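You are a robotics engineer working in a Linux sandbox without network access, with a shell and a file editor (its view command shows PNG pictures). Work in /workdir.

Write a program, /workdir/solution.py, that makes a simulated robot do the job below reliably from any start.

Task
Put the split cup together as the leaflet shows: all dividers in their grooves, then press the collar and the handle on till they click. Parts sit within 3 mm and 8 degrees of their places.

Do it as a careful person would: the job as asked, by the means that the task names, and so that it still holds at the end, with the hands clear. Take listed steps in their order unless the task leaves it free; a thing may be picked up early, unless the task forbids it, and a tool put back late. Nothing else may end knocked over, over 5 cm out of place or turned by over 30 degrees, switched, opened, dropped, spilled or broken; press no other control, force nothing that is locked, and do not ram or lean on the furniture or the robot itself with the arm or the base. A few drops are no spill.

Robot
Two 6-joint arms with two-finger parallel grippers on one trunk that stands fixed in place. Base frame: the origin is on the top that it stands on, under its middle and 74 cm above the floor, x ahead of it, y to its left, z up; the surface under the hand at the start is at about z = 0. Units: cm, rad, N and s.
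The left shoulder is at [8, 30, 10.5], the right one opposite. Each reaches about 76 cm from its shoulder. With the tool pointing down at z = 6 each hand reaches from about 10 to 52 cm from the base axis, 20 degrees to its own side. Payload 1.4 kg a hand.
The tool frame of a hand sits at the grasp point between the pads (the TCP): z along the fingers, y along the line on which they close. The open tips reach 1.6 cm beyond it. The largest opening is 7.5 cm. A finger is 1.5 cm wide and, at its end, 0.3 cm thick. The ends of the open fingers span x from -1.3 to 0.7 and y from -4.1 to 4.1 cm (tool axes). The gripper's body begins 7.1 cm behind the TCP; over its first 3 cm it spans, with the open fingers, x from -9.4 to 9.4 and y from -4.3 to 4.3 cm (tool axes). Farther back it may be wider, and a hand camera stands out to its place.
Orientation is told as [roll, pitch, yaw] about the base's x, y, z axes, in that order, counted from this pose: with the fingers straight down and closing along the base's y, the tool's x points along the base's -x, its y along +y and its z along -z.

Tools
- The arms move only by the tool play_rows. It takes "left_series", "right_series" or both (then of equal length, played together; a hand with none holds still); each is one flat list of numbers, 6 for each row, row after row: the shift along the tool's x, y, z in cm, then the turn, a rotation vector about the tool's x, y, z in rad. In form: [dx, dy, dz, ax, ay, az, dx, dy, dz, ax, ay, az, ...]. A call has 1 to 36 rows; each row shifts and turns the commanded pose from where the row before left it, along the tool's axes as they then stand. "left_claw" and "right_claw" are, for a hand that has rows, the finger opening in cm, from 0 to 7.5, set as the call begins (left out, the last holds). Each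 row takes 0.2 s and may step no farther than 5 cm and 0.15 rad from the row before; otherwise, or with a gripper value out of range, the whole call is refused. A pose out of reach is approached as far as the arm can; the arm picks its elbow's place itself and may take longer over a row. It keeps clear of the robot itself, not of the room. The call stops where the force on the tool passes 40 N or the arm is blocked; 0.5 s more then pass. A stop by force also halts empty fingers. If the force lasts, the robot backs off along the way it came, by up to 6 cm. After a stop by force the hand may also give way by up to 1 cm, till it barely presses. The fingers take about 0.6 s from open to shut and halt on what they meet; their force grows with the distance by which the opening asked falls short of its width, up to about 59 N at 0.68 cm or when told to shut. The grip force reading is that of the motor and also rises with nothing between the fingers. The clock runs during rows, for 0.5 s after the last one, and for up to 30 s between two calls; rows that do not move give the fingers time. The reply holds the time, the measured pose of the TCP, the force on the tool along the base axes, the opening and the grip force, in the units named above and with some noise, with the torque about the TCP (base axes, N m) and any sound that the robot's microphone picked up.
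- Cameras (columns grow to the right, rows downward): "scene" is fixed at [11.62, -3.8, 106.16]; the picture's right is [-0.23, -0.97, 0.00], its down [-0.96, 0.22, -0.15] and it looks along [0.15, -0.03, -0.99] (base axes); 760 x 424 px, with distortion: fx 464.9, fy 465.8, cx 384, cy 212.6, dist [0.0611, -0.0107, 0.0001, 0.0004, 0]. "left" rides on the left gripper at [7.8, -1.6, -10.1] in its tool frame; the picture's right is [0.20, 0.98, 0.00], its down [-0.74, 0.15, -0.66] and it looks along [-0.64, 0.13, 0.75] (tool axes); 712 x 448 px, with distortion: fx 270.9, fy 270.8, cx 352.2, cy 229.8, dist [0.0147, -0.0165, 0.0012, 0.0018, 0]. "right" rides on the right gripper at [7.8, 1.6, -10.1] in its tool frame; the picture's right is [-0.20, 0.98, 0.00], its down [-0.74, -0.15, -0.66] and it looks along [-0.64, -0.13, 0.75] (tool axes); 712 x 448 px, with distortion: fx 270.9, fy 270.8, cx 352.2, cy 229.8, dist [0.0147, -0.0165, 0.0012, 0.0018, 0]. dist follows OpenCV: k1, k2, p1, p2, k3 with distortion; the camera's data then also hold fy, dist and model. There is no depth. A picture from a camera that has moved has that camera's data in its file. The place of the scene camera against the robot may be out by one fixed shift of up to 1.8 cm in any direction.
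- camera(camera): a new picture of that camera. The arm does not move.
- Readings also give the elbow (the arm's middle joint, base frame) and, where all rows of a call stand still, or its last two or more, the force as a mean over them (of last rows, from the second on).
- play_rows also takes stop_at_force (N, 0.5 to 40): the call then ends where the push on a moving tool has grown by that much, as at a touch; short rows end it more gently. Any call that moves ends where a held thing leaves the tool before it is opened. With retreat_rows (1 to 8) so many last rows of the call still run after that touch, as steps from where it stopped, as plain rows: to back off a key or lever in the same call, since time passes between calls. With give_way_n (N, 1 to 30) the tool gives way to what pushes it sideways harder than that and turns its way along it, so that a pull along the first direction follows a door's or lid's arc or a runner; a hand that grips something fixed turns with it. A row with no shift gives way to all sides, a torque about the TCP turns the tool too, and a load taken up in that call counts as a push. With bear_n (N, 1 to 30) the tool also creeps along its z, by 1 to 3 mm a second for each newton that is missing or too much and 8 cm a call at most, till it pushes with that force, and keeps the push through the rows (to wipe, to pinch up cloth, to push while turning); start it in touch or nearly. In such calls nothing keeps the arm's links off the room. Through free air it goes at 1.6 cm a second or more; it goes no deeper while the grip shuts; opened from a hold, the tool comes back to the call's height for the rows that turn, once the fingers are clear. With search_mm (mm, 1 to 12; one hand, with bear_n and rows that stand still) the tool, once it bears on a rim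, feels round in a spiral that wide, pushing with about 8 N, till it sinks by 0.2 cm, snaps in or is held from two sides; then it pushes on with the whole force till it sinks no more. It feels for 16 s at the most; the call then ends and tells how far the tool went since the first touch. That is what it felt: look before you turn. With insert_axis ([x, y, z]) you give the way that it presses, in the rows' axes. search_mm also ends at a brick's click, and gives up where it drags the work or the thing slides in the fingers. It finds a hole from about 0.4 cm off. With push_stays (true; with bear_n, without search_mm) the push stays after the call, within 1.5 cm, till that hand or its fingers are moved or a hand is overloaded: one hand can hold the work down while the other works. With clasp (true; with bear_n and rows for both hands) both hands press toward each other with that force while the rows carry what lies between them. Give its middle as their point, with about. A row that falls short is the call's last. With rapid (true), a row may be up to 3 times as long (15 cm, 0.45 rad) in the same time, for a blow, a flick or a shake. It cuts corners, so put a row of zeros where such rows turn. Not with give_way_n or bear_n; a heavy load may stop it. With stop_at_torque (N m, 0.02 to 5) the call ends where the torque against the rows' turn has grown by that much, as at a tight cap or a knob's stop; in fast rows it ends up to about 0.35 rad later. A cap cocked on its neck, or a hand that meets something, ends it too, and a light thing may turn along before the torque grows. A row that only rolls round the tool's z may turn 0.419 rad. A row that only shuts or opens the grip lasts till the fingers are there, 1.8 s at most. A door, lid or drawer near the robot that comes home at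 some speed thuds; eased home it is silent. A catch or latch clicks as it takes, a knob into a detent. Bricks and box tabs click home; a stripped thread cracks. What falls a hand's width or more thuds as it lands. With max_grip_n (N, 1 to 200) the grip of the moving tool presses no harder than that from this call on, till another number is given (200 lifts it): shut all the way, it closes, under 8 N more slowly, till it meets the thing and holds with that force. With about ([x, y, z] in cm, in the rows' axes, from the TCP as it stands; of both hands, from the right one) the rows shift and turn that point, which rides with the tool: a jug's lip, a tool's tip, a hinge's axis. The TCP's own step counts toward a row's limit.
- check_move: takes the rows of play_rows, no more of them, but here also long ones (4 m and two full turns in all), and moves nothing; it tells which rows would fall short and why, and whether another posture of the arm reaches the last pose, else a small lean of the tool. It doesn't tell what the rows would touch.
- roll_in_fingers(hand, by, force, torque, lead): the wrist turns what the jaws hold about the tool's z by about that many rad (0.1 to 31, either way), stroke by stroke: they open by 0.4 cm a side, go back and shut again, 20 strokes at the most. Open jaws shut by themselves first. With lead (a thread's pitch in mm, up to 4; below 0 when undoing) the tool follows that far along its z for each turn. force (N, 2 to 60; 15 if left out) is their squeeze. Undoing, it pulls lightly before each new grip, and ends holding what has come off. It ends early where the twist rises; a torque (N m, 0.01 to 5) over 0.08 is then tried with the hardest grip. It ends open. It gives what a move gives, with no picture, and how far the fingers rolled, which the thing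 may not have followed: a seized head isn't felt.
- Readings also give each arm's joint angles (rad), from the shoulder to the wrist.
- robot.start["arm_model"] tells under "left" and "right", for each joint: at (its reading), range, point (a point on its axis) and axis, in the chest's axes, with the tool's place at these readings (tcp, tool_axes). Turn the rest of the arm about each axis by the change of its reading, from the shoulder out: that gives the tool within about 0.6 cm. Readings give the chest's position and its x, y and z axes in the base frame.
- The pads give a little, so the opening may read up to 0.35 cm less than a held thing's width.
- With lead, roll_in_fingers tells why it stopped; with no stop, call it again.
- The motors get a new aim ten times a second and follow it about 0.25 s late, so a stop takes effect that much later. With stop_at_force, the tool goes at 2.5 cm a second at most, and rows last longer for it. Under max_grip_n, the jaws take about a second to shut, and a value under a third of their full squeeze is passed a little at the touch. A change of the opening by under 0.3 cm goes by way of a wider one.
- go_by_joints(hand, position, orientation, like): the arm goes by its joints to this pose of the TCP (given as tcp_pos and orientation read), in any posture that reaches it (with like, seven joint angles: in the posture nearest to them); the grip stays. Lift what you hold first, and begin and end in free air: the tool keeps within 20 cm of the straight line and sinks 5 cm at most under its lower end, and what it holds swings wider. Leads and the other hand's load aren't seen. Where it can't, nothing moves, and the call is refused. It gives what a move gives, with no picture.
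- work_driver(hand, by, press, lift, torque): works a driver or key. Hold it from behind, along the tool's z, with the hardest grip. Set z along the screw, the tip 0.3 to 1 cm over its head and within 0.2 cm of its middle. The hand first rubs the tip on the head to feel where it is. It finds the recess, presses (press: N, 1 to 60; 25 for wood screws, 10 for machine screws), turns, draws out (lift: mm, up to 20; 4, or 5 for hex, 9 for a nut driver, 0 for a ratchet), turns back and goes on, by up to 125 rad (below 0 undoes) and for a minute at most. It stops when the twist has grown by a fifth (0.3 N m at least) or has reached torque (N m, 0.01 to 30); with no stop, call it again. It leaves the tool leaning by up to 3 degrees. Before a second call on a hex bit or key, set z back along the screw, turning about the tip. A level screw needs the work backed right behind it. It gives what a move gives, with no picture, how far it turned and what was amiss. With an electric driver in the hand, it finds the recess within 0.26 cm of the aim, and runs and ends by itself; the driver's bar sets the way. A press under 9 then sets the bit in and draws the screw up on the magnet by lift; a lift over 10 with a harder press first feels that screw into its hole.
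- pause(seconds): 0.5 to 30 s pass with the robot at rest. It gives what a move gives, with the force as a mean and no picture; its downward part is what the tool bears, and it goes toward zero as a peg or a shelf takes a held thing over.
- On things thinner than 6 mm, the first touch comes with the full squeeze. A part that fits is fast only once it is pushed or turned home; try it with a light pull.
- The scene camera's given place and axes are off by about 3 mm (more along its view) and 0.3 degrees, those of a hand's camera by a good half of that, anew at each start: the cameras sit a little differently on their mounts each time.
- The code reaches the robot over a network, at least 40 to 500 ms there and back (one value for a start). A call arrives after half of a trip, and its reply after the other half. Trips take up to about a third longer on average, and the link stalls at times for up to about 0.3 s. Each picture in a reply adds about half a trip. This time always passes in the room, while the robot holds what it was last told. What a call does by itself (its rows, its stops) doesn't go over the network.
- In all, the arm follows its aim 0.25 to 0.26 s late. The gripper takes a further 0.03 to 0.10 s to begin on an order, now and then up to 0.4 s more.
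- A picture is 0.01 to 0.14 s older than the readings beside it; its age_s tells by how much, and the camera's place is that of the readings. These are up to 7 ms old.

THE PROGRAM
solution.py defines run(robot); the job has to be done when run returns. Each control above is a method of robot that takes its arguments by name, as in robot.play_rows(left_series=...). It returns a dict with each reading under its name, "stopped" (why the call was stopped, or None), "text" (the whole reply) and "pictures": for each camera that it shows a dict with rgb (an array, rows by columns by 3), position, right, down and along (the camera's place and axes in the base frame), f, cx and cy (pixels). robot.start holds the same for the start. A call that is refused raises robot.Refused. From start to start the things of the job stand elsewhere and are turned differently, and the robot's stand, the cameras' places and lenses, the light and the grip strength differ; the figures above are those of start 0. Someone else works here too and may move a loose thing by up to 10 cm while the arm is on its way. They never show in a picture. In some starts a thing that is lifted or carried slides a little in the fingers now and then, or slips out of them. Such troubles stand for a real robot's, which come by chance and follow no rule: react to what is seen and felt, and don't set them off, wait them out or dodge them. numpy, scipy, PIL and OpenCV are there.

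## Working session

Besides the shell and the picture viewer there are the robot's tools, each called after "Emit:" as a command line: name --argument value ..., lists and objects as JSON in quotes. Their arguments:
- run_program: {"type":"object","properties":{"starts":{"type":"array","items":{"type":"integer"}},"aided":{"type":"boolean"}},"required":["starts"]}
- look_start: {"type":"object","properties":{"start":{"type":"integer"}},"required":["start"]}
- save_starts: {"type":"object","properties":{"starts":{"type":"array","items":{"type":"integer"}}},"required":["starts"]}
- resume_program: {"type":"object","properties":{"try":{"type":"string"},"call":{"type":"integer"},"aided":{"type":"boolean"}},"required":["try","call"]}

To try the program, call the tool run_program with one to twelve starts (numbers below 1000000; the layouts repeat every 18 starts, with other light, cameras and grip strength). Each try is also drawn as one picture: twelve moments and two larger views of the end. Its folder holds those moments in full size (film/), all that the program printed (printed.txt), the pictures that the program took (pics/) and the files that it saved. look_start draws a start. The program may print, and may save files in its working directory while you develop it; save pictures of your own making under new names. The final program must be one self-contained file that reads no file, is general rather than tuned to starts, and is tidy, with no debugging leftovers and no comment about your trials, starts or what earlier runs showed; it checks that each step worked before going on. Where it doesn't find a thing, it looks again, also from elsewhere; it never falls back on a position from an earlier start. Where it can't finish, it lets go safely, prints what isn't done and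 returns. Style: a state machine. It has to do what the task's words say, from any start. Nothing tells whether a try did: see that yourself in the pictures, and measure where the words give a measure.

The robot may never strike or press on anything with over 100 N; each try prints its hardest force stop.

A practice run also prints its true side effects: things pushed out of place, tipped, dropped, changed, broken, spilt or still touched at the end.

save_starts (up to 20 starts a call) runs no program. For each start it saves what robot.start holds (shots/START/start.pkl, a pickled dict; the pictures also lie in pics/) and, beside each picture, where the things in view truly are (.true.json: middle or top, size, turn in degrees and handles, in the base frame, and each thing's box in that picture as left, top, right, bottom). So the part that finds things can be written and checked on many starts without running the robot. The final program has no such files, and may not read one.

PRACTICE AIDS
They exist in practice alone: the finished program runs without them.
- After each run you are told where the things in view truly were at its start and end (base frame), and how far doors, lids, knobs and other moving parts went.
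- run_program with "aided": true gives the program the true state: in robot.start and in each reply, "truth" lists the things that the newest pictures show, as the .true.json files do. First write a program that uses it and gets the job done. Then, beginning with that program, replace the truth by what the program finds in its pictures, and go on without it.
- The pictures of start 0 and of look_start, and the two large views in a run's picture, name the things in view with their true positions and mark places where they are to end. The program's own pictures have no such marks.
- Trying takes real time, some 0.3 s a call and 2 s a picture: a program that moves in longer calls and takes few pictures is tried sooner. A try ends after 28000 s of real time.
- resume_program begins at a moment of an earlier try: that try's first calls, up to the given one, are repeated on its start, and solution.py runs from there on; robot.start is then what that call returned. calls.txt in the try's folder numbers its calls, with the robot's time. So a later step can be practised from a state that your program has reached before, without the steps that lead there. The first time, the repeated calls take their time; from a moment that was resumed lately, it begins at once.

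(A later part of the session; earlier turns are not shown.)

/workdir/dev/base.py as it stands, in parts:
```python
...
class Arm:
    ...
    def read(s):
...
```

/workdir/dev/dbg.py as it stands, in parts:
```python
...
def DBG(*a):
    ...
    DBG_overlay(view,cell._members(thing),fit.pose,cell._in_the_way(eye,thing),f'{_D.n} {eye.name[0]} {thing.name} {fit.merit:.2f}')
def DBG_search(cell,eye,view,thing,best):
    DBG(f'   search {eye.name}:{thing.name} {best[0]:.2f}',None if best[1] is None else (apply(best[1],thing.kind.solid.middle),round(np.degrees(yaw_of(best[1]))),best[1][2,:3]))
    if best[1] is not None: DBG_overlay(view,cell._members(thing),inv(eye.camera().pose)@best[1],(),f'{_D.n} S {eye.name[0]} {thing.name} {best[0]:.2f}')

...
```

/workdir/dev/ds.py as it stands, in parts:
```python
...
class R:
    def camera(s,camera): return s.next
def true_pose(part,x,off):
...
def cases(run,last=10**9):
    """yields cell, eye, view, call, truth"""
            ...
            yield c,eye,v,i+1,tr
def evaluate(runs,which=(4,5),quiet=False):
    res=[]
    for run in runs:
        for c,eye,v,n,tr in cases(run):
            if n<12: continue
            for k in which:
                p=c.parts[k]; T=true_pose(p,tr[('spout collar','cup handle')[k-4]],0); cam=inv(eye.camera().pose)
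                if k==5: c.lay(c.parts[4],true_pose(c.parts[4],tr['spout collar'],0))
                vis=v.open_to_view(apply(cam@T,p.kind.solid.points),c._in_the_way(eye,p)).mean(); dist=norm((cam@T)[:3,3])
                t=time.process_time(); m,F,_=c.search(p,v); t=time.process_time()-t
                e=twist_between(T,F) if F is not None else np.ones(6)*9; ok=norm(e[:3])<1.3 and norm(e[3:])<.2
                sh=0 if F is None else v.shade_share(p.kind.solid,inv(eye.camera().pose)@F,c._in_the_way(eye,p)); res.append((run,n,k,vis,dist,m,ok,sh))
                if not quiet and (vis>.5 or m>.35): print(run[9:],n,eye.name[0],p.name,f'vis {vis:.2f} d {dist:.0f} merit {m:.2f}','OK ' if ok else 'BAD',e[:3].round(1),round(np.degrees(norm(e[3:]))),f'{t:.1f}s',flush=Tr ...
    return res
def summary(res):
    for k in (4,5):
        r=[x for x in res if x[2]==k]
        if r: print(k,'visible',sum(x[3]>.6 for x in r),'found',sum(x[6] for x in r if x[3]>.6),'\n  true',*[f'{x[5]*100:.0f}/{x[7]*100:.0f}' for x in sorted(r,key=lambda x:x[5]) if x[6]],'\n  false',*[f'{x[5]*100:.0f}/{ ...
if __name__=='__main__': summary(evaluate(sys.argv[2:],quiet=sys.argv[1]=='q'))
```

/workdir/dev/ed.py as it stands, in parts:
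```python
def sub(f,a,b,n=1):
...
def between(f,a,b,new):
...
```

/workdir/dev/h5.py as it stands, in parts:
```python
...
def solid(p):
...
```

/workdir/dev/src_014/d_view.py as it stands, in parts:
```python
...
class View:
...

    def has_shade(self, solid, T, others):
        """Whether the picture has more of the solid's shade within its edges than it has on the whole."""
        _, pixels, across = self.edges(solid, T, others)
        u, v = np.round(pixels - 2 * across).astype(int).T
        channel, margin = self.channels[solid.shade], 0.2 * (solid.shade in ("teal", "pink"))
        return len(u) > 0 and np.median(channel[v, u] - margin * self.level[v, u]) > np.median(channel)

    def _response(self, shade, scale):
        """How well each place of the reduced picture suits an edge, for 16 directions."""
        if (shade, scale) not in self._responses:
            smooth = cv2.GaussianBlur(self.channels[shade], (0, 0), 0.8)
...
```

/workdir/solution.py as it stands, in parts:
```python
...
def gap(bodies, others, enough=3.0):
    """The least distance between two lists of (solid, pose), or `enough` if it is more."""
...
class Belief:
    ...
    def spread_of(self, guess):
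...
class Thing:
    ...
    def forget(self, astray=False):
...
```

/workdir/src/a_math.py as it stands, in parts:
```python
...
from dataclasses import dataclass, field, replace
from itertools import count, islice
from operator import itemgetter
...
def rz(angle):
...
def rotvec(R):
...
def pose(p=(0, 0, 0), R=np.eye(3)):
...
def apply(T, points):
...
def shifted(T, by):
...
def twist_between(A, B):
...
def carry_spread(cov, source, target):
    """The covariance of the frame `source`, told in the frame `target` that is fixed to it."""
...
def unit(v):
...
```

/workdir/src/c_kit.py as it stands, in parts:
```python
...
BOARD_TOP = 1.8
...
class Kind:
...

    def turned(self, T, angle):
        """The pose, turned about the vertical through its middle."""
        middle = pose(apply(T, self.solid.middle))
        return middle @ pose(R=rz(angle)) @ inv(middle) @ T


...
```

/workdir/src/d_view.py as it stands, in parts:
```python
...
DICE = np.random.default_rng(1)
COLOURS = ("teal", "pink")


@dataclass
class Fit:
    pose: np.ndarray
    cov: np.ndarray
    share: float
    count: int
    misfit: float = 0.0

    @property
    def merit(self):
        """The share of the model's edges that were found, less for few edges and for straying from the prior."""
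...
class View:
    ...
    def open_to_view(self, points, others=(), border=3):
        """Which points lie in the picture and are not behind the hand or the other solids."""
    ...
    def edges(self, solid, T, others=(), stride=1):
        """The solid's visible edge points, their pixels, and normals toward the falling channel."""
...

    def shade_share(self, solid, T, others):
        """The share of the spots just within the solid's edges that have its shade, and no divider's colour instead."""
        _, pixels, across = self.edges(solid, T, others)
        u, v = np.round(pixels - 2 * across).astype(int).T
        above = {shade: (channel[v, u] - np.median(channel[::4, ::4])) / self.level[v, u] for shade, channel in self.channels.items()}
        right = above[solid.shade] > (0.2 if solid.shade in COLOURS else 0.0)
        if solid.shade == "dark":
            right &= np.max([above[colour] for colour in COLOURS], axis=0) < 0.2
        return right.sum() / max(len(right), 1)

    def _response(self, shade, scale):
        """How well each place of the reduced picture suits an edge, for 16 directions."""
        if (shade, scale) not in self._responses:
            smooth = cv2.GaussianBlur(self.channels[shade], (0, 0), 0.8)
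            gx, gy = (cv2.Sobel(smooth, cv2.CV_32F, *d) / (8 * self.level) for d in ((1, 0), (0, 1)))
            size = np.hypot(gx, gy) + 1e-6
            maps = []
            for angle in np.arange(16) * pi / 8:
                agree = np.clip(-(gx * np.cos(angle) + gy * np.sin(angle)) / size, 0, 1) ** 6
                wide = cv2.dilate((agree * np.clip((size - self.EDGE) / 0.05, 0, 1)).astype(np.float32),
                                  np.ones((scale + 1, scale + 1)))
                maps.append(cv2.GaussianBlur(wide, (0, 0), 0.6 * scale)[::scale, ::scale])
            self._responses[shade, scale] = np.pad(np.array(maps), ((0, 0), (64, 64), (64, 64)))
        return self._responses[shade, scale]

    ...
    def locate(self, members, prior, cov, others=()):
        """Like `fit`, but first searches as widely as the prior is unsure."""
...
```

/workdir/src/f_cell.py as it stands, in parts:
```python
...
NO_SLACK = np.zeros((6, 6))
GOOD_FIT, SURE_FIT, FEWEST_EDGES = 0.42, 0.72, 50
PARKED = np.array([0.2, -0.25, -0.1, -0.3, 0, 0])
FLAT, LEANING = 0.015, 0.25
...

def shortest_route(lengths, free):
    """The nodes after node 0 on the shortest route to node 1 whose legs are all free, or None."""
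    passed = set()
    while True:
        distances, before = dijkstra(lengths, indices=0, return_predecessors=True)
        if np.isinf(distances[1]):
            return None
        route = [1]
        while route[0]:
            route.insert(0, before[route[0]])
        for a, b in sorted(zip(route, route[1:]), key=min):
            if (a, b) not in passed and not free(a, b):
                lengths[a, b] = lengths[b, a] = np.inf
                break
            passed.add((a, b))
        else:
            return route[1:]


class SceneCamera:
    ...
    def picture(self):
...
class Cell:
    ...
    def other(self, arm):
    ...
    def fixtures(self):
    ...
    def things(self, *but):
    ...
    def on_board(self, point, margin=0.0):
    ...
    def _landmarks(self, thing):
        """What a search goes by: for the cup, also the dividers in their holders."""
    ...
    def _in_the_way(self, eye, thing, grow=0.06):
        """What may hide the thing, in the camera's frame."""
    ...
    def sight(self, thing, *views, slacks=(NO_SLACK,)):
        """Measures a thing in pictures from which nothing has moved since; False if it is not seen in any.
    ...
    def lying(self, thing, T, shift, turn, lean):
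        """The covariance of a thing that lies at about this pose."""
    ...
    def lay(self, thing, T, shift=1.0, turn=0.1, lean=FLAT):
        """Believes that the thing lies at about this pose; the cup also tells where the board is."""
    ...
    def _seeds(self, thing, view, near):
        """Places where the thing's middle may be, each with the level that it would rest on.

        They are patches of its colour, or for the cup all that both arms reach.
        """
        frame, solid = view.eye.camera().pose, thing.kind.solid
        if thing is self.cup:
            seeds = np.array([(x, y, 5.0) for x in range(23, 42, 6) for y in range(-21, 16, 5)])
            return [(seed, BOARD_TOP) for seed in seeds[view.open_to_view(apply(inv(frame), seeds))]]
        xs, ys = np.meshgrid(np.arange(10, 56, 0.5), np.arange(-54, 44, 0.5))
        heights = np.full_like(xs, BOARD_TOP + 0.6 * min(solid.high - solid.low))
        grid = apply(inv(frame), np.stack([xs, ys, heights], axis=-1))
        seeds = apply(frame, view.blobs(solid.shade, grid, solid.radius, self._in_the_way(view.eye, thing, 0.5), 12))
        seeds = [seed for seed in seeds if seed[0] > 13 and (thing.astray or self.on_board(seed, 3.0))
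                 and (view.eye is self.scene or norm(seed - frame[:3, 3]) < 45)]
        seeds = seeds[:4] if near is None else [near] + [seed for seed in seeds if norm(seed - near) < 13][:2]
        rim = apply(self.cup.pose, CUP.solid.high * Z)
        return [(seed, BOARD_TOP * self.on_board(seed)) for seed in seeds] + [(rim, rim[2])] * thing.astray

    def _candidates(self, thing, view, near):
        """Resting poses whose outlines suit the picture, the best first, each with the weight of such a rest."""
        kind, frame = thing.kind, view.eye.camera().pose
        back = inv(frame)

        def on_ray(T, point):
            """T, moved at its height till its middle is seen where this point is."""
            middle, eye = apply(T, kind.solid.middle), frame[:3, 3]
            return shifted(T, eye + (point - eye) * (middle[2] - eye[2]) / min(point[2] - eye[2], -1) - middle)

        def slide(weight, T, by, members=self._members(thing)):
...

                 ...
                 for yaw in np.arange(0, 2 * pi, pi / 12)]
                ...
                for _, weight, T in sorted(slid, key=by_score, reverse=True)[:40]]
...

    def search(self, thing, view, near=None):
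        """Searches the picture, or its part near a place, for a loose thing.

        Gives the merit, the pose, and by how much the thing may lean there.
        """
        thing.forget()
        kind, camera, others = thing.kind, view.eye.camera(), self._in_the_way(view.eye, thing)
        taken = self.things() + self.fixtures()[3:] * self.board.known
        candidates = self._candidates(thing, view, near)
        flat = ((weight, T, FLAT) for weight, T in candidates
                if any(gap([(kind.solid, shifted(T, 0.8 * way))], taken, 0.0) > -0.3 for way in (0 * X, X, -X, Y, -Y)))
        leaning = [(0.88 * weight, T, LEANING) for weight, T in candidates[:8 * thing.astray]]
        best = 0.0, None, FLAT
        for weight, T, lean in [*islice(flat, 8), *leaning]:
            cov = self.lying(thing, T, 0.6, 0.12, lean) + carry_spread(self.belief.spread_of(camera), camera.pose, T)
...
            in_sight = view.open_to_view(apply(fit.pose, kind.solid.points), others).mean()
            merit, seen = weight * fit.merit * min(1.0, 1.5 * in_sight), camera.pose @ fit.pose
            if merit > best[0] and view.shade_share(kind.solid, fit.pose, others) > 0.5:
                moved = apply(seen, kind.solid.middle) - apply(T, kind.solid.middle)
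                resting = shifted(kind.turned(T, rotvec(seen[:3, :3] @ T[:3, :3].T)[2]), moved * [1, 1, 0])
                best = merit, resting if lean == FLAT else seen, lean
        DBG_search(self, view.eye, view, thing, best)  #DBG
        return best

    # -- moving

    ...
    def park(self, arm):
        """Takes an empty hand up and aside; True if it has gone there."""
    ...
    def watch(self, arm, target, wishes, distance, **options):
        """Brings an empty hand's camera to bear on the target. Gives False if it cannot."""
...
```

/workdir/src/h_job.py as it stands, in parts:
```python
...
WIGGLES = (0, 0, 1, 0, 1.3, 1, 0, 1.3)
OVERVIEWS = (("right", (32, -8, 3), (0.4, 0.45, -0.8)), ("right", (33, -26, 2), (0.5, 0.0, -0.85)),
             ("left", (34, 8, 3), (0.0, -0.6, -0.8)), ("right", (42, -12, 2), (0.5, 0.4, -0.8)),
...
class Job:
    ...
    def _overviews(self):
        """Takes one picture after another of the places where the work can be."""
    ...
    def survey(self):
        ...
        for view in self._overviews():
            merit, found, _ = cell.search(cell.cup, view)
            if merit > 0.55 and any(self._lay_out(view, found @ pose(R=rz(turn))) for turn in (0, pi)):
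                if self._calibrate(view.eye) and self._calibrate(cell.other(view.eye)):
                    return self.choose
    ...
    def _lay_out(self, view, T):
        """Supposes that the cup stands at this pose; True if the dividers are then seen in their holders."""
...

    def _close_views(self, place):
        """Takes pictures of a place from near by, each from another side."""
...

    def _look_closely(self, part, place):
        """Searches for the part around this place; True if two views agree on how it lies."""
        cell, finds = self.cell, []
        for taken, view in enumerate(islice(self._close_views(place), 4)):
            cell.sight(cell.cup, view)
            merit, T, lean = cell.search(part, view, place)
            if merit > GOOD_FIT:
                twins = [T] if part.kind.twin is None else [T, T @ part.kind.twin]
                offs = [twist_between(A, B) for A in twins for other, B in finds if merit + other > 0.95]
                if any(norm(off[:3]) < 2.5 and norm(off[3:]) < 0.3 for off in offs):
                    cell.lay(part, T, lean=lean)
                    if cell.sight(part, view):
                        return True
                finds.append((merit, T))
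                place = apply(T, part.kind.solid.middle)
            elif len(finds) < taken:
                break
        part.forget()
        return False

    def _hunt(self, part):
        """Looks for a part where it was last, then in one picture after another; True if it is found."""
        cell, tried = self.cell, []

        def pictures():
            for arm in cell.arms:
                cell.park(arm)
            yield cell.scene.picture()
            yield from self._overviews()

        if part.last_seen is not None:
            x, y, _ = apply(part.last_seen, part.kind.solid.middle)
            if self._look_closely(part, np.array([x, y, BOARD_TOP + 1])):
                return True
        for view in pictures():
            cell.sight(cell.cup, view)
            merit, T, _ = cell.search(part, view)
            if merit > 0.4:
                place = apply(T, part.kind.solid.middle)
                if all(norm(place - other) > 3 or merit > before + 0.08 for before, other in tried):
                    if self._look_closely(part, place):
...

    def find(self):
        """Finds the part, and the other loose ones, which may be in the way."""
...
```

```bash
cat /tmp/bash_jobs.1000/a407ce12a3ca/stdout /tmp/bash_jobs.1000/a407ce12a3ca/stderr; grep -h "BAD" /tmp/o1 /tmp/o2 | awk '$6>0.55' | cut -c1-120
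```

```text
4 visible 25 found 15 
  true 18/96 35/100 44/95 53/100 53/100 54/98 55/97 57/91 57/100 57/100 58/97 59/100 59/95 62/100 64/94 65/100 66/100 66/99 66/98 66/100 67/79 70/65 70/96 73/100 75/89 75/99 76/85 
  false 27/91 27/83 26/97 26/94 26/92 26/59 26/96 25/50 25/100 25/91 25/99 25/85 24/99 22/87
5 visible 31 found 21 
  true 30/100 42/100 46/100 53/100 54/97 54/100 55/100 56/100 58/88 63/97 64/100 65/100 66/99 67/100 67/100 67/98 69/99 69/99 70/75 74/100 74/99 75/97 75/74 80/99 83/99 
  false 54/76 54/57 53/89 52/69 52/70 50/69 49/79 49/90 48/64 47/62 47/97 46/88 46/72 46/69
--
4 visible 26 found 9 
  true 24/68 41/100 44/100 45/97 45/96 45/83 48/74 50/100 52/79 53/64 55/98 55/99 55/99 56/100 56/85 57/100 57/98 57/99 59/76 63/89 67/65 68/100 69/90 73/55 
  false 41/71 41/71 38/57 36/52 35/100 34/62 29/52 27/79 26/64 25/97 25/73 25/98 25/83 24/93
5 visible 32 found 18 
  true 34/82 38/99 42/97 47/100 47/95 48/100 50/99 54/100 55/69 56/100 56/95 56/100 57/55 57/74 59/99 59/100 60/79 61/100 63/66 65/100 65/99 66/94 71/100 71/100 72/88 72/100 78/95 82/54 83/77 
  false 61/52 58/97 58/57 55/68 53/61 53/83 52/100 49/100 49/75 49/100 48/100 47/56 46/54 44/100

real	12m15.408s
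user	21m47.725s
sys	0m2.022s
20 13 l collar vis 0.59 d 53 merit 0.19 BAD [ 9.1 19.6  0. ] 85 4.0s
20 13 l handle vis 0.65 d 49 merit 0.27 BAD [-18.8  -0.   22.8] 179 2.7s
20 19 s collar vis 0.67 d 85 merit 0.00 BAD [9. 9. 9.] 893 3.7s
20 19 s handle vis 0.65 d 83 merit 0.00 BAD [9. 9. 9.] 893 2.5s
20 25 s collar vis 0.67 d 85 merit 0.00 BAD [9. 9. 9.] 893 3.4s
20 25 s handle vis 0.65 d 83 merit 0.00 BAD [9. 9. 9.] 893 2.2s
24 13 l collar vis 0.62 d 48 merit 0.25 BAD [-0.6 21.6  0. ] 29 3.3s
24 19 s collar vis 0.64 d 123 merit 0.00 BAD [9. 9. 9.] 893 3.7s
24 25 s collar vis 0.64 d 123 merit 0.00 BAD [9. 9. 9.] 893 5.4s
58 13 l collar vis 0.65 d 46 merit 0.26 BAD [-0.6 22.7  0. ] 14 3.6s
58 13 l handle vis 0.84 d 43 merit 0.43 BAD [ 17.9  -5.1 -12.1] 133 2.2s
58 19 s collar vis 0.71 d 108 merit 0.00 BAD [9. 9. 9.] 893 3.4s
58 19 s handle vis 0.83 d 108 merit 0.47 BAD [  1.7 -28.4  -1. ] 119 1.5s
58 25 s collar vis 0.71 d 108 merit 0.00 BAD [9. 9. 9.] 893 3.7s
58 25 s handle vis 0.83 d 108 merit 0.54 BAD [  0.4 -31.3  -0.2] 59 1.8s
58 37 r handle vis 0.77 d 34 merit 0.39 BAD [ 0.4 -0.  -0.2] 19 3.7s
58 40 l handle vis 0.86 d 53 merit 0.41 BAD [  4.9 -31.   -2.9] 96 4.4s
52 19 s collar vis 0.71 d 108 merit 0.00 BAD [9. 9. 9.] 893 5.1s
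52 19 s handle vis 0.65 d 102 merit 0.53 BAD [-14.9   1.4  -5.6] 113 2.4s
52 25 s collar vis 0.71 d 108 merit 0.00 BAD [9. 9. 9.] 893 4.4s
52 25 s handle vis 0.65 d 102 merit 0.52 BAD [-6.1  1.4  3.4] 119 1.8s
29 13 l collar vis 0.61 d 44 merit 0.00 BAD [9. 9. 9.] 893 3.6s
29 13 l handle vis 0.65 d 35 merit 0.00 BAD [9. 9. 9.] 893 2.4s
29 17 l collar vis 0.56 d 37 merit 0.00 BAD [9. 9. 9.] 893 3.9s
29 19 s collar vis 0.67 d 103 merit 0.00 BAD [9. 9. 9.] 893 3.5s
29 19 s handle vis 0.65 d 102 merit 0.00 BAD [9. 9. 9.] 893 1.9s
29 25 s collar vis 0.67 d 103 merit 0.00 BAD [9. 9. 9.] 893 3.2s
29 25 s handle vis 0.65 d 102 merit 0.00 BAD [9. 9. 9.] 893 1.5s
29 36 l handle vis 0.65 d 38 merit 0.58 BAD [ 3.   0.  -3.2] 180 2.3s
29 38 l handle vis 0.65 d 37 merit 0.61 BAD [ 3.1 -0.  -3.2] 180 2.5s
35 13 l collar vis 0.72 d 47 merit 0.27 BAD [ -4.9 -24.    0. ] 9 4.0s
35 19 s collar vis 0.76 d 110 merit 0.41 BAD [ -4.7 -23.9   0. ] 9 3.7s
35 25 s collar vis 0.76 d 110 merit 0.41 BAD [ -4.7 -23.9   0. ] 9 5.0s
35 34 l collar vis 0.65 d 26 merit 0.00 BAD [9. 9. 9.] 893 4.1s
7 13 l collar vis 0.65 d 41 merit 0.00 BAD [9. 9. 9.] 893 5.2s
7 17 l collar vis 0.65 d 33 merit 0.00 BAD [9. 9. 9.] 893 6.2s
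7 23 r handle vis 0.62 d 26 merit 0.00 BAD [9. 9. 9.] 893 5.1s
51 13 l handle vis 0.65 d 39 merit 0.55 BAD [ 3.2  0.  -3.2] 180 2.5s
51 17 l handle vis 0.64 d 32 merit 0.46 BAD [ 3.2 -0.  -3.2] 180 3.3s
51 19 s collar vis 0.71 d 101 merit 0.00 BAD [9. 9. 9.] 893 3.7s
51 19 s handle vis 0.65 d 105 merit 0.00 BAD [9. 9. 9.] 893 2.5s
51 25 s collar vis 0.72 d 101 merit 0.00 BAD [9. 9. 9.] 893 4.6s
51 25 s handle vis 0.65 d 105 merit 0.00 BAD [9. 9. 9.] 893 2.9s
51 32 l handle vis 0.65 d 44 merit 0.53 BAD [ 3.2  0.  -3.8] 180 3.0s
53 13 l collar vis 0.67 d 47 merit 0.23 BAD [ -4.7 -23.9   0. ] 9 4.4s
53 19 s collar vis 0.76 d 110 merit 0.38 BAD [ -4.9 -23.8  -0. ] 9 5.5s
53 23 r collar vis 0.70 d 19 merit 0.00 BAD [9. 9. 9.] 893 5.4s
53 25 s collar vis 0.76 d 110 merit 0.00 BAD [9. 9. 9.] 893 3.7s
56 13 l collar vis 0.57 d 53 merit 0.20 BAD [ 8.3 28.9  0. ] 96 5.9s
56 13 l handle vis 0.65 d 49 merit 0.28 BAD [ 2.4  1.4 24.3] 102 3.0s
56 19 s collar vis 0.67 d 122 merit 0.00 BAD [9. 9. 9.] 893 5.5s
56 19 s handle vis 0.65 d 120 merit 0.00 BAD [9. 9. 9.] 893 3.1s
56 25 s collar vis 0.67 d 122 merit 0.00 BAD [9. 9. 9.] 893 5.6s
56 25 s handle vis 0.65 d 120 merit 0.02 BAD [-10.9  -1.8 -10.4] 102 3.0s
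```

```bash
cd /workdir/dev; export OMP_NUM_THREADS=1 OPENBLAS_NUM_THREADS=1; cat > col.py <<'E'
exec(open('/workdir/dev/ds.py').read().split("def evaluate")[0])
for run in sys.argv[1:]:
    out={}
    for c,eye,v,n,tr in cases(run,24):
        if n<8: continue
        c.lay(c.parts[4],true_pose(c.parts[4],tr['spout collar'],0),0.6,0.05)
        for p in c.parts[:5]:
            if not c.sight(p,v): continue
            T=inv(eye.camera().pose)@p.pose; _,px,ac=v.edges(p.kind.solid,T,c._in_the_way(eye,p))
            if len(px)<20: continue
            u,w=np.round(px-2*ac).astype(int).T
            out.setdefault((eye.name[0],p.kind.solid.shade),[]).append(np.c_[v.channels['teal'][w,u]/v.level[w,u],v.channels['pink'][w,u]/v.level[w,u]])
        if eye.name=='scene': med=np.median(v.channels['teal'])/np.median(v.level)
    s=run[-2:]+f' scene teal median {med:.2f} '
    for (e,sh),a in sorted(out.items()):
        a=np.vstack(a)
        s+=f"| {e} {sh[0]} "+(f"{np.percentile(a.max(1),90):.2f}" if sh=='dark' else '%.2f %.2f'%tuple(np.percentile(a[:,int(sh=='pink')],[20,50])))
    print(s,flush=True)
E
(timeout 500 python3 col.py 015_start51 015_start52 015_start53 015_start54 012_start43 012_start44 > /tmp/o1 2>&1 & timeout 500 python3 col.py 015_start55 015_start56 015_start57 015_start58 012_start46 012_start47 > /tmp/o2 2>&1; wait); cat /tmp/o1 /tmp/o2
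```

```text
51 scene teal median -0.13 | l d 0.04| l p 0.65 0.71| l t 0.44 0.56| r d 0.03| r p 0.34 0.44| r t 0.16 0.31| s d 0.03| s p 0.49 0.57| s t 0.38 0.47
52 scene teal median -0.09 | l d 0.12| l p 0.51 0.57| l t 0.50 0.64| r d 0.07| r p 0.40 0.49| r t 0.24 0.36| s d 0.07| s p 0.43 0.53| s t 0.36 0.44
53 scene teal median -0.14 | l d 0.02| l p 0.57 0.62| l t 0.46 0.55| r d 0.04| r p 0.38 0.49| r t 0.07 0.22| s d 0.03| s p 0.44 0.52| s t 0.32 0.41
54 scene teal median -0.16 | l d 0.02| l p 0.57 0.65| l t 0.39 0.50| r d 0.01| r p 0.41 0.51| r t 0.17 0.27| s d 0.02| s p 0.42 0.50| s t 0.33 0.39
43 scene teal median -0.17 | l d 0.01| l p 0.61 0.67| l t 0.33 0.49| r d 0.03| r p 0.34 0.43| r t -0.05 0.15| s d 0.02| s p 0.39 0.52| s t 0.25 0.32
44 scene teal median -0.03 | l d 0.07| l p 0.64 0.70| l t 0.52 0.66| r d 0.05| r p 0.25 0.50| r t 0.27 0.39| s d 0.08| s p 0.38 0.52| s t 0.36 0.44
55 scene teal median -0.16 | l d 0.05| l p 0.59 0.67| l t 0.54 0.66| r d 0.02| r p 0.22 0.41| r t 0.17 0.30| s d 0.00| s p 0.35 0.48| s t 0.22 0.32
56 scene teal median -0.16 | l d 0.01| l p 0.57 0.64| l t 0.23 0.51| r d 0.03| r p 0.31 0.43| r t 0.07 0.22| s d 0.01| s p 0.40 0.54| s t 0.31 0.45
57 scene teal median -0.15 | l d 0.03| l p 0.59 0.66| l t 0.48 0.55| r p 0.35 0.48| r t 0.15 0.32| s d 0.03| s p 0.30 0.48| s t 0.24 0.33
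58 scene teal median -0.09 | l d 0.06| l p 0.62 0.67| l t 0.49 0.64| r d 0.04| r p 0.37 0.47| r t 0.22 0.32| s d 0.09| s p 0.43 0.48| s t 0.35 0.41
46 scene teal median -0.16 | l d 0.04| l p 0.68 0.72| l t 0.49 0.58| r d 0.03| r p 0.39 0.45| r t 0.12 0.27| s d 0.03| s p 0.51 0.60| s t 0.38 0.45
47 scene teal median -0.15 | l d 0.03| l p 0.62 0.69| l t 0.47 0.56| r d 0.02| r p 0.43 0.51| r t 0.25 0.41| s d 0.02| s p 0.40 0.50| s t 0.36 0.44
```

```bash
cd /workdir/dev; python3 - <<'E'
from ed import *
between('d_view.py','    def shade_share','    def _response','''    def has_shade(self, solid, T, others):
        """Whether most spots just within the solid's edges have its shade, and no divider's colour instead."""
        _, pixels, across = self.edges(solid, T, others)
        u, v = np.round(pixels - 2 * across).astype(int).T
        tinted = {colour: self.channels[colour][v, u] > 0.16 * self.level[v, u] for colour in ("teal", "pink")}
        channel = self.channels[solid.shade]
        right = tinted.get(solid.shade, (channel[v, u] > np.median(channel)) & ~tinted["teal"] & ~tinted["pink"])
        return right.sum() > (0.7 if solid.shade == "dark" else 0.45) * len(right)

''')
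sub('d_view.py','COLOURS = ("teal", "pink")\n','')
sub('f_cell.py','''        return [(seed, BOARD_TOP * self.on_board(seed)) for seed in seeds] + [(rim, rim[2])] * thing.astray
''','''        on_cup = thing.astray and near is not None and norm((near - rim)[:2]) < 7
        return [(seed, BOARD_TOP * self.on_board(seed)) for seed in seeds] + [(rim, rim[2])] * bool(on_cup)
''')
sub('f_cell.py','''        return [(weight, T) for _, weight, T in sorted(slid, key=by_score, reverse=True)]
''','''        candidates = []
        for _, weight, T in sorted(slid, key=by_score, reverse=True):
            if not any(kind.alike(T, other, 0.4, 0.06) for _, other in candidates):
                candidates.append((weight, T))
        return candidates
''')
between('f_cell.py','    def search(','    # -- moving','''    def search(self, thing, view, near=None):
        """Searches the picture, or its part near a place, for a loose thing; the best find at each place."""
        thing.forget()
        kind, camera, others = thing.kind, view.eye.camera(), self._in_the_way(view.eye, thing)
        taken = self.things() + self.fixtures()[3:] * self.board.known
        candidates = self._candidates(thing, view, near)
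        flat = ((weight, T, FLAT) for weight, T in candidates
                if any(gap([(kind.solid, shifted(T, 0.8 * way))], taken, 0.0) > -0.3 for way in (0 * X, X, -X, Y, -Y)))
        leaning = [(0.88 * weight, T, LEANING) for weight, T in candidates[:8 * thing.astray]]
        finds = []
        for weight, T, lean in [*islice(flat, 10), *leaning]:
            cov = self.lying(thing, T, 0.6, 0.12, lean) + carry_spread(self.belief.spread_of(camera), camera.pose, T)
            fit = view.locate(self._landmarks(thing), inv(camera.pose) @ T, cov, others)
            in_sight = view.open_to_view(apply(fit.pose, kind.solid.points), others).mean()
            merit, seen = weight * fit.merit * min(1.0, 1.5 * in_sight), camera.pose @ fit.pose
            if merit > HINT and view.has_shade(kind.solid, fit.pose, others):
                place = apply(seen, kind.solid.middle)
                resting = kind.turned(T, rotvec(seen[:3, :3] @ T[:3, :3].T)[2])
                resting[:2, 3] += (place - apply(T, kind.solid.middle))[:2]
                finds.append(Find(merit, resting if lean == FLAT else seen, place, lean))
        finds.sort(key=lambda find: -find.merit)
        finds = [find for k, find in enumerate(finds) if all(norm(find.place - other.place) > 5 for other in finds[:k])]
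        DBG_search(self, view.eye, view, thing, finds)  #DBG
        return finds

''')
sub('f_cell.py','GOOD_FIT, SURE_FIT, FEWEST_EDGES = 0.42, 0.72, 50','HINT, GOOD_FIT, SURE_FIT, FEWEST_EDGES = 0.27, 0.42, 0.72, 50')
sub('f_cell.py','''def shortest_route(''','''@dataclass
class Find:
    """A pose at which a search has seen a thing, where its middle is, and by how much it may lean."""
    merit: float
    pose: np.ndarray
    place: np.ndarray
    lean: float


def shortest_route(''')
sub('c_kit.py','''    def turned(self''','''    def alike(self, A, B, shift, turn):
        """Whether two poses come to the same, within this shift of the middle and this turn."""
        middle = pose(self.solid.middle)
        offs = [twist_between(T @ middle, B @ middle) for T in ([A] if self.twin is None else [A, A @ self.twin])]
        return any(norm(off[:3]) < shift and norm(off[3:]) < turn for off in offs)

    def turned(self''')
sub('h_job.py','''            merit, found, _ = cell.search(cell.cup, view)
            if merit > 0.55 and any(self._lay_out(view, found @ pose(R=rz(turn))) for turn in (0, pi)):
''','''            finds = [find for find in cell.search(cell.cup, view) if find.merit > 0.5]
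            if any(self._lay_out(view, find.pose @ pose(R=rz(turn))) for find in finds for turn in (0, pi)):
''')
between('h_job.py','    def _close_views','    def find(self)','''    def _look_closely(self, part, place):
        """Searches for the part around this place, from one side after another; True if two views agree on it."""
        cell, standpoints, good, misses = self.cell, [], [], 0
        for arm, (side, slant) in product(sorted(cell.arms, key=lambda arm: norm(place - arm.shoulder)), CLOSE_VIEWS):
            wish = rz(side) @ (slant * unit((place - arm.shoulder) * [1, 1, 0]) - 0.8 * Z)
            cell.park(cell.other(arm))
            if not cell.watch(arm, place, [wish], 19, size=2.5):
                continue
            standpoints.append(arm.camera().pose[:3, 3])
            if any(norm(standpoints[-1] - earlier) < 2.5 for earlier in standpoints[:-1]):
                continue
            view = arm.picture()
            cell.sight(cell.cup, view)
            find = next(iter(cell.search(part, view, place)), None)
            if find and find.merit > GOOD_FIT:
                if any(find.merit + other.merit > 0.95 and part.kind.alike(find.pose, other.pose, 2.0, 0.3) for other in good):
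                    cell.lay(part, find.pose, lean=find.lean)
                    if cell.sight(part, view):
                        return True
                    part.forget()
                good.append(find)
            else:
                misses += 1
            if misses > 1 + bool(good):
                break
            place = find.place if find else place
        return False

    def _hunt(self, part):
        """Looks for a part where it was last, then in one picture after another; True if it is found."""
        cell, tried = self.cell, []

        def pictures():
            for arm in cell.arms:
                cell.park(arm)
            yield cell.scene.picture()
            yield from self._overviews()

        if part.last_seen is not None:
            x, y, _ = apply(part.last_seen, part.kind.solid.middle)
            if self._look_closely(part, np.array([x, y, BOARD_TOP + 1])):
                return True
        for view in pictures():
            cell.sight(cell.cup, view)
            for find in cell.search(part, view)[:2]:
                if all(norm(find.place - other.place) > 3 or find.merit > other.merit + 0.08 for other in tried):
                    if self._look_closely(part, find.place):
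                        return True
                    tried.append(find)
        return False

''')
sub('h_job.py','OVERVIEWS = (','CLOSE_VIEWS = ((0.7, 0.55), (-0.7, 0.55), (0, 0.2))\nOVERVIEWS = (')
sub('a_math.py','import count, islice','import count, islice, product')
s=open('dbg.py').read()
s=s.replace("def DBG_search(cell,eye,view,thing,best):\n","def DBG_search(cell,eye,view,thing,finds):\n    best=(finds[0].merit,finds[0].pose) if finds else (0,None)\n    if len(finds)>1: DBG('   also',[(round(f.merit,2),f.place.round(1)) for f in finds[1:3]])\n")
open('dbg.py','w').write(s)
s=open('ds.py').read()
s=s.replace("m,F,_=c.search(p,v)","fs=c.search(p,v); m,F=(fs[0].merit,fs[0].pose) if fs else (0,None)")
s=s.replace("sh=0 if F is None else v.shade_share(p.kind.solid,inv(eye.camera().pose)@F,c._in_the_way(eye,p));","sh=0;").replace("/{x[7]*100:.0f}","")
s=s.replace("if n<12: continue","if n<14 or (eye.name=='scene' and n>20) or n>40: continue")
open('ds.py','w').write(s)
E
python3 build.py final; python3 names.py ../solution.py | grep -v "unused local"; bash ev;  grep -h "BAD" /tmp/o1 /tmp/o2 | awk '$6>0.55' | cut -c1-120
```

```text
2037 lines
unused globals ['HOLDER', '_', 'run', 'tool_axes']
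unused methods []
unused attrs set()
Still running in the background as job /tmp/bash_jobs.1000/1894d2d87557 (pid 7261).
```

```bash
cat /tmp/bash_jobs.1000/1894d2d87557/stdout; cat /tmp/bash_jobs.1000/1894d2d87557/rc; cat /tmp/bash_jobs.1000/1894d2d87557/stderr | tail
```

```text
2037 lines
unused globals ['HOLDER', '_', 'run', 'tool_axes']
unused methods []
unused attrs set()cat: /tmp/bash_jobs.1000/1894d2d87557/rc: No such file or directory
```

```bash
cd /workdir; wc -l src/*.py solution.py; cat dev/ev; cat dev/ds.py
```

```text
    98 src/a_math.py
   126 src/b_solid.py
   179 src/c_kit.py
   213 src/d_view.py
   342 src/e_arm.py
   375 src/f_cell.py
   168 src/g_plan.py
   574 src/h_job.py
  2037 solution.py
  4112 total
export OMP_NUM_THREADS=1 OPENBLAS_NUM_THREADS=1
(python3 ds.py ${1:-v} 010_start20 010_start24 015_start58 015_start52 > /tmp/o1 2>&1 &  python3 ds.py ${1:-v} 010_start29 010_start35 007_start7 015_start51 015_start53 015_start56 > /tmp/o2 2>&1; wait); grep -h -A2 "visible" /tmp/o1 /tmp/o2
# builds a test set for the search: ds.py run...
import sys,pickle,os,time,glob; sys.path.insert(0,'/workdir/dev'); from build import source
exec(source()); _D.verbose=False; _D.save=False
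DBG_fit=DBG_search=_DBG_fit=lambda *a:None
def dec(r):
    r=dict(r)
    if r.get('pictures'): r['pictures']={c:dict(p,rgb=cv2.imdecode(p['png'],1)) for c,p in r['pictures'].items()}
    return r
class R:
    def camera(s,camera): return s.next
def true_pose(part,x,off):
    c=np.array(x['centre'])+off
    if part.kind is COLLAR: return COLLAR.resting(rz(radians(x['yaw'])),*c[:2],1.8)
    return HANDLE.resting(rz(radians(x['yaw']))@HANDLE.rests[0 if x['tilt']==90 else 2],*c[:2],1.8)
def cases(run,last=10**9):
    """yields cell, eye, view, call, truth"""
    st,log=pickle.load(open(f'/workdir/runs/{run}/calls.pkl','rb')); r=R(); r.start=dec(st); c=Cell(r)
    s=int(run.split('start')[1])%18; import json
    tr={x['name']:x for x in json.load(open(f'/workdir/shots/{s}/pics/000_scene.true.json'))['things']}
    c.lay(c.cup,pose(np.array(tr['split cup']['centre'])+[0,1.1,0],rz(-pi/2)),0.1,0.003)
    for p in c.parts[:4]: p.put(c.board,p.holder,spread([0.15, 0.05, 0.03], [0.02, 0.005, 0.015]))
    for i,(n,k,rep) in enumerate(log[:last]):
        if n=='play_rows':
            if k.get('left_claw')==0 or k.get('right_claw')==0: return
            for a in c.arms: a.reply=rep; a.opening=rep[a.name+'_opening']; a._note(a._read_pose())
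        elif n=='camera':
            r.next=dec(rep); eye=getattr(c,k['camera']); v=eye.picture()
            for p in c.parts[4:]: p.forget()
            for t in (c.cup,*c.parts[:4]): c.sight(t,v)
            yield c,eye,v,i+1,tr
def evaluate(runs,which=(4,5),quiet=False):
    res=[]
    for run in runs:
        for c,eye,v,n,tr in cases(run):
            if n<14 or (eye.name=='scene' and n>20) or n>40: continue
            for k in which:
                p=c.parts[k]; T=true_pose(p,tr[('spout collar','cup handle')[k-4]],0); cam=inv(eye.camera().pose)
                if k==5: c.lay(c.parts[4],true_pose(c.parts[4],tr['spout collar'],0))
                vis=v.open_to_view(apply(cam@T,p.kind.solid.points),c._in_the_way(eye,p)).mean(); dist=norm((cam@T)[:3,3])
                t=time.process_time(); fs=c.search(p,v); m,F=(fs[0].merit,fs[0].pose) if fs else (0,None); t=time.process_time()-t
                e=twist_between(T,F) if F is not None else np.ones(6)*9; ok=norm(e[:3])<1.3 and norm(e[3:])<.2
                sh=0; res.append((run,n,k,vis,dist,m,ok,sh))
                if not quiet and (vis>.5 or m>.35): print(run[9:],n,eye.name[0],p.name,f'vis {vis:.2f} d {dist:.0f} merit {m:.2f}','OK ' if ok else 'BAD',e[:3].round(1),round(np.degrees(norm(e[3:]))),f'{t:.1f}s',flush=True)
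    return res
def summary(res):
    for k in (4,5):
        r=[x for x in res if x[2]==k]
        if r: print(k,'visible',sum(x[3]>.6 for x in r),'found',sum(x[6] for x in r if x[3]>.6),'\n  true',*[f'{x[5]*100:.0f}' for x in sorted(r,key=lambda x:x[5]) if x[6]],'\n  false',*[f'{x[5]*100:.0f}' for x in sorted(r,key=lambda x:-x[5]) if not x[6]][:14])
if __name__=='__main__': summary(evaluate(sys.argv[2:],quiet=sys.argv[1]=='q'))
```

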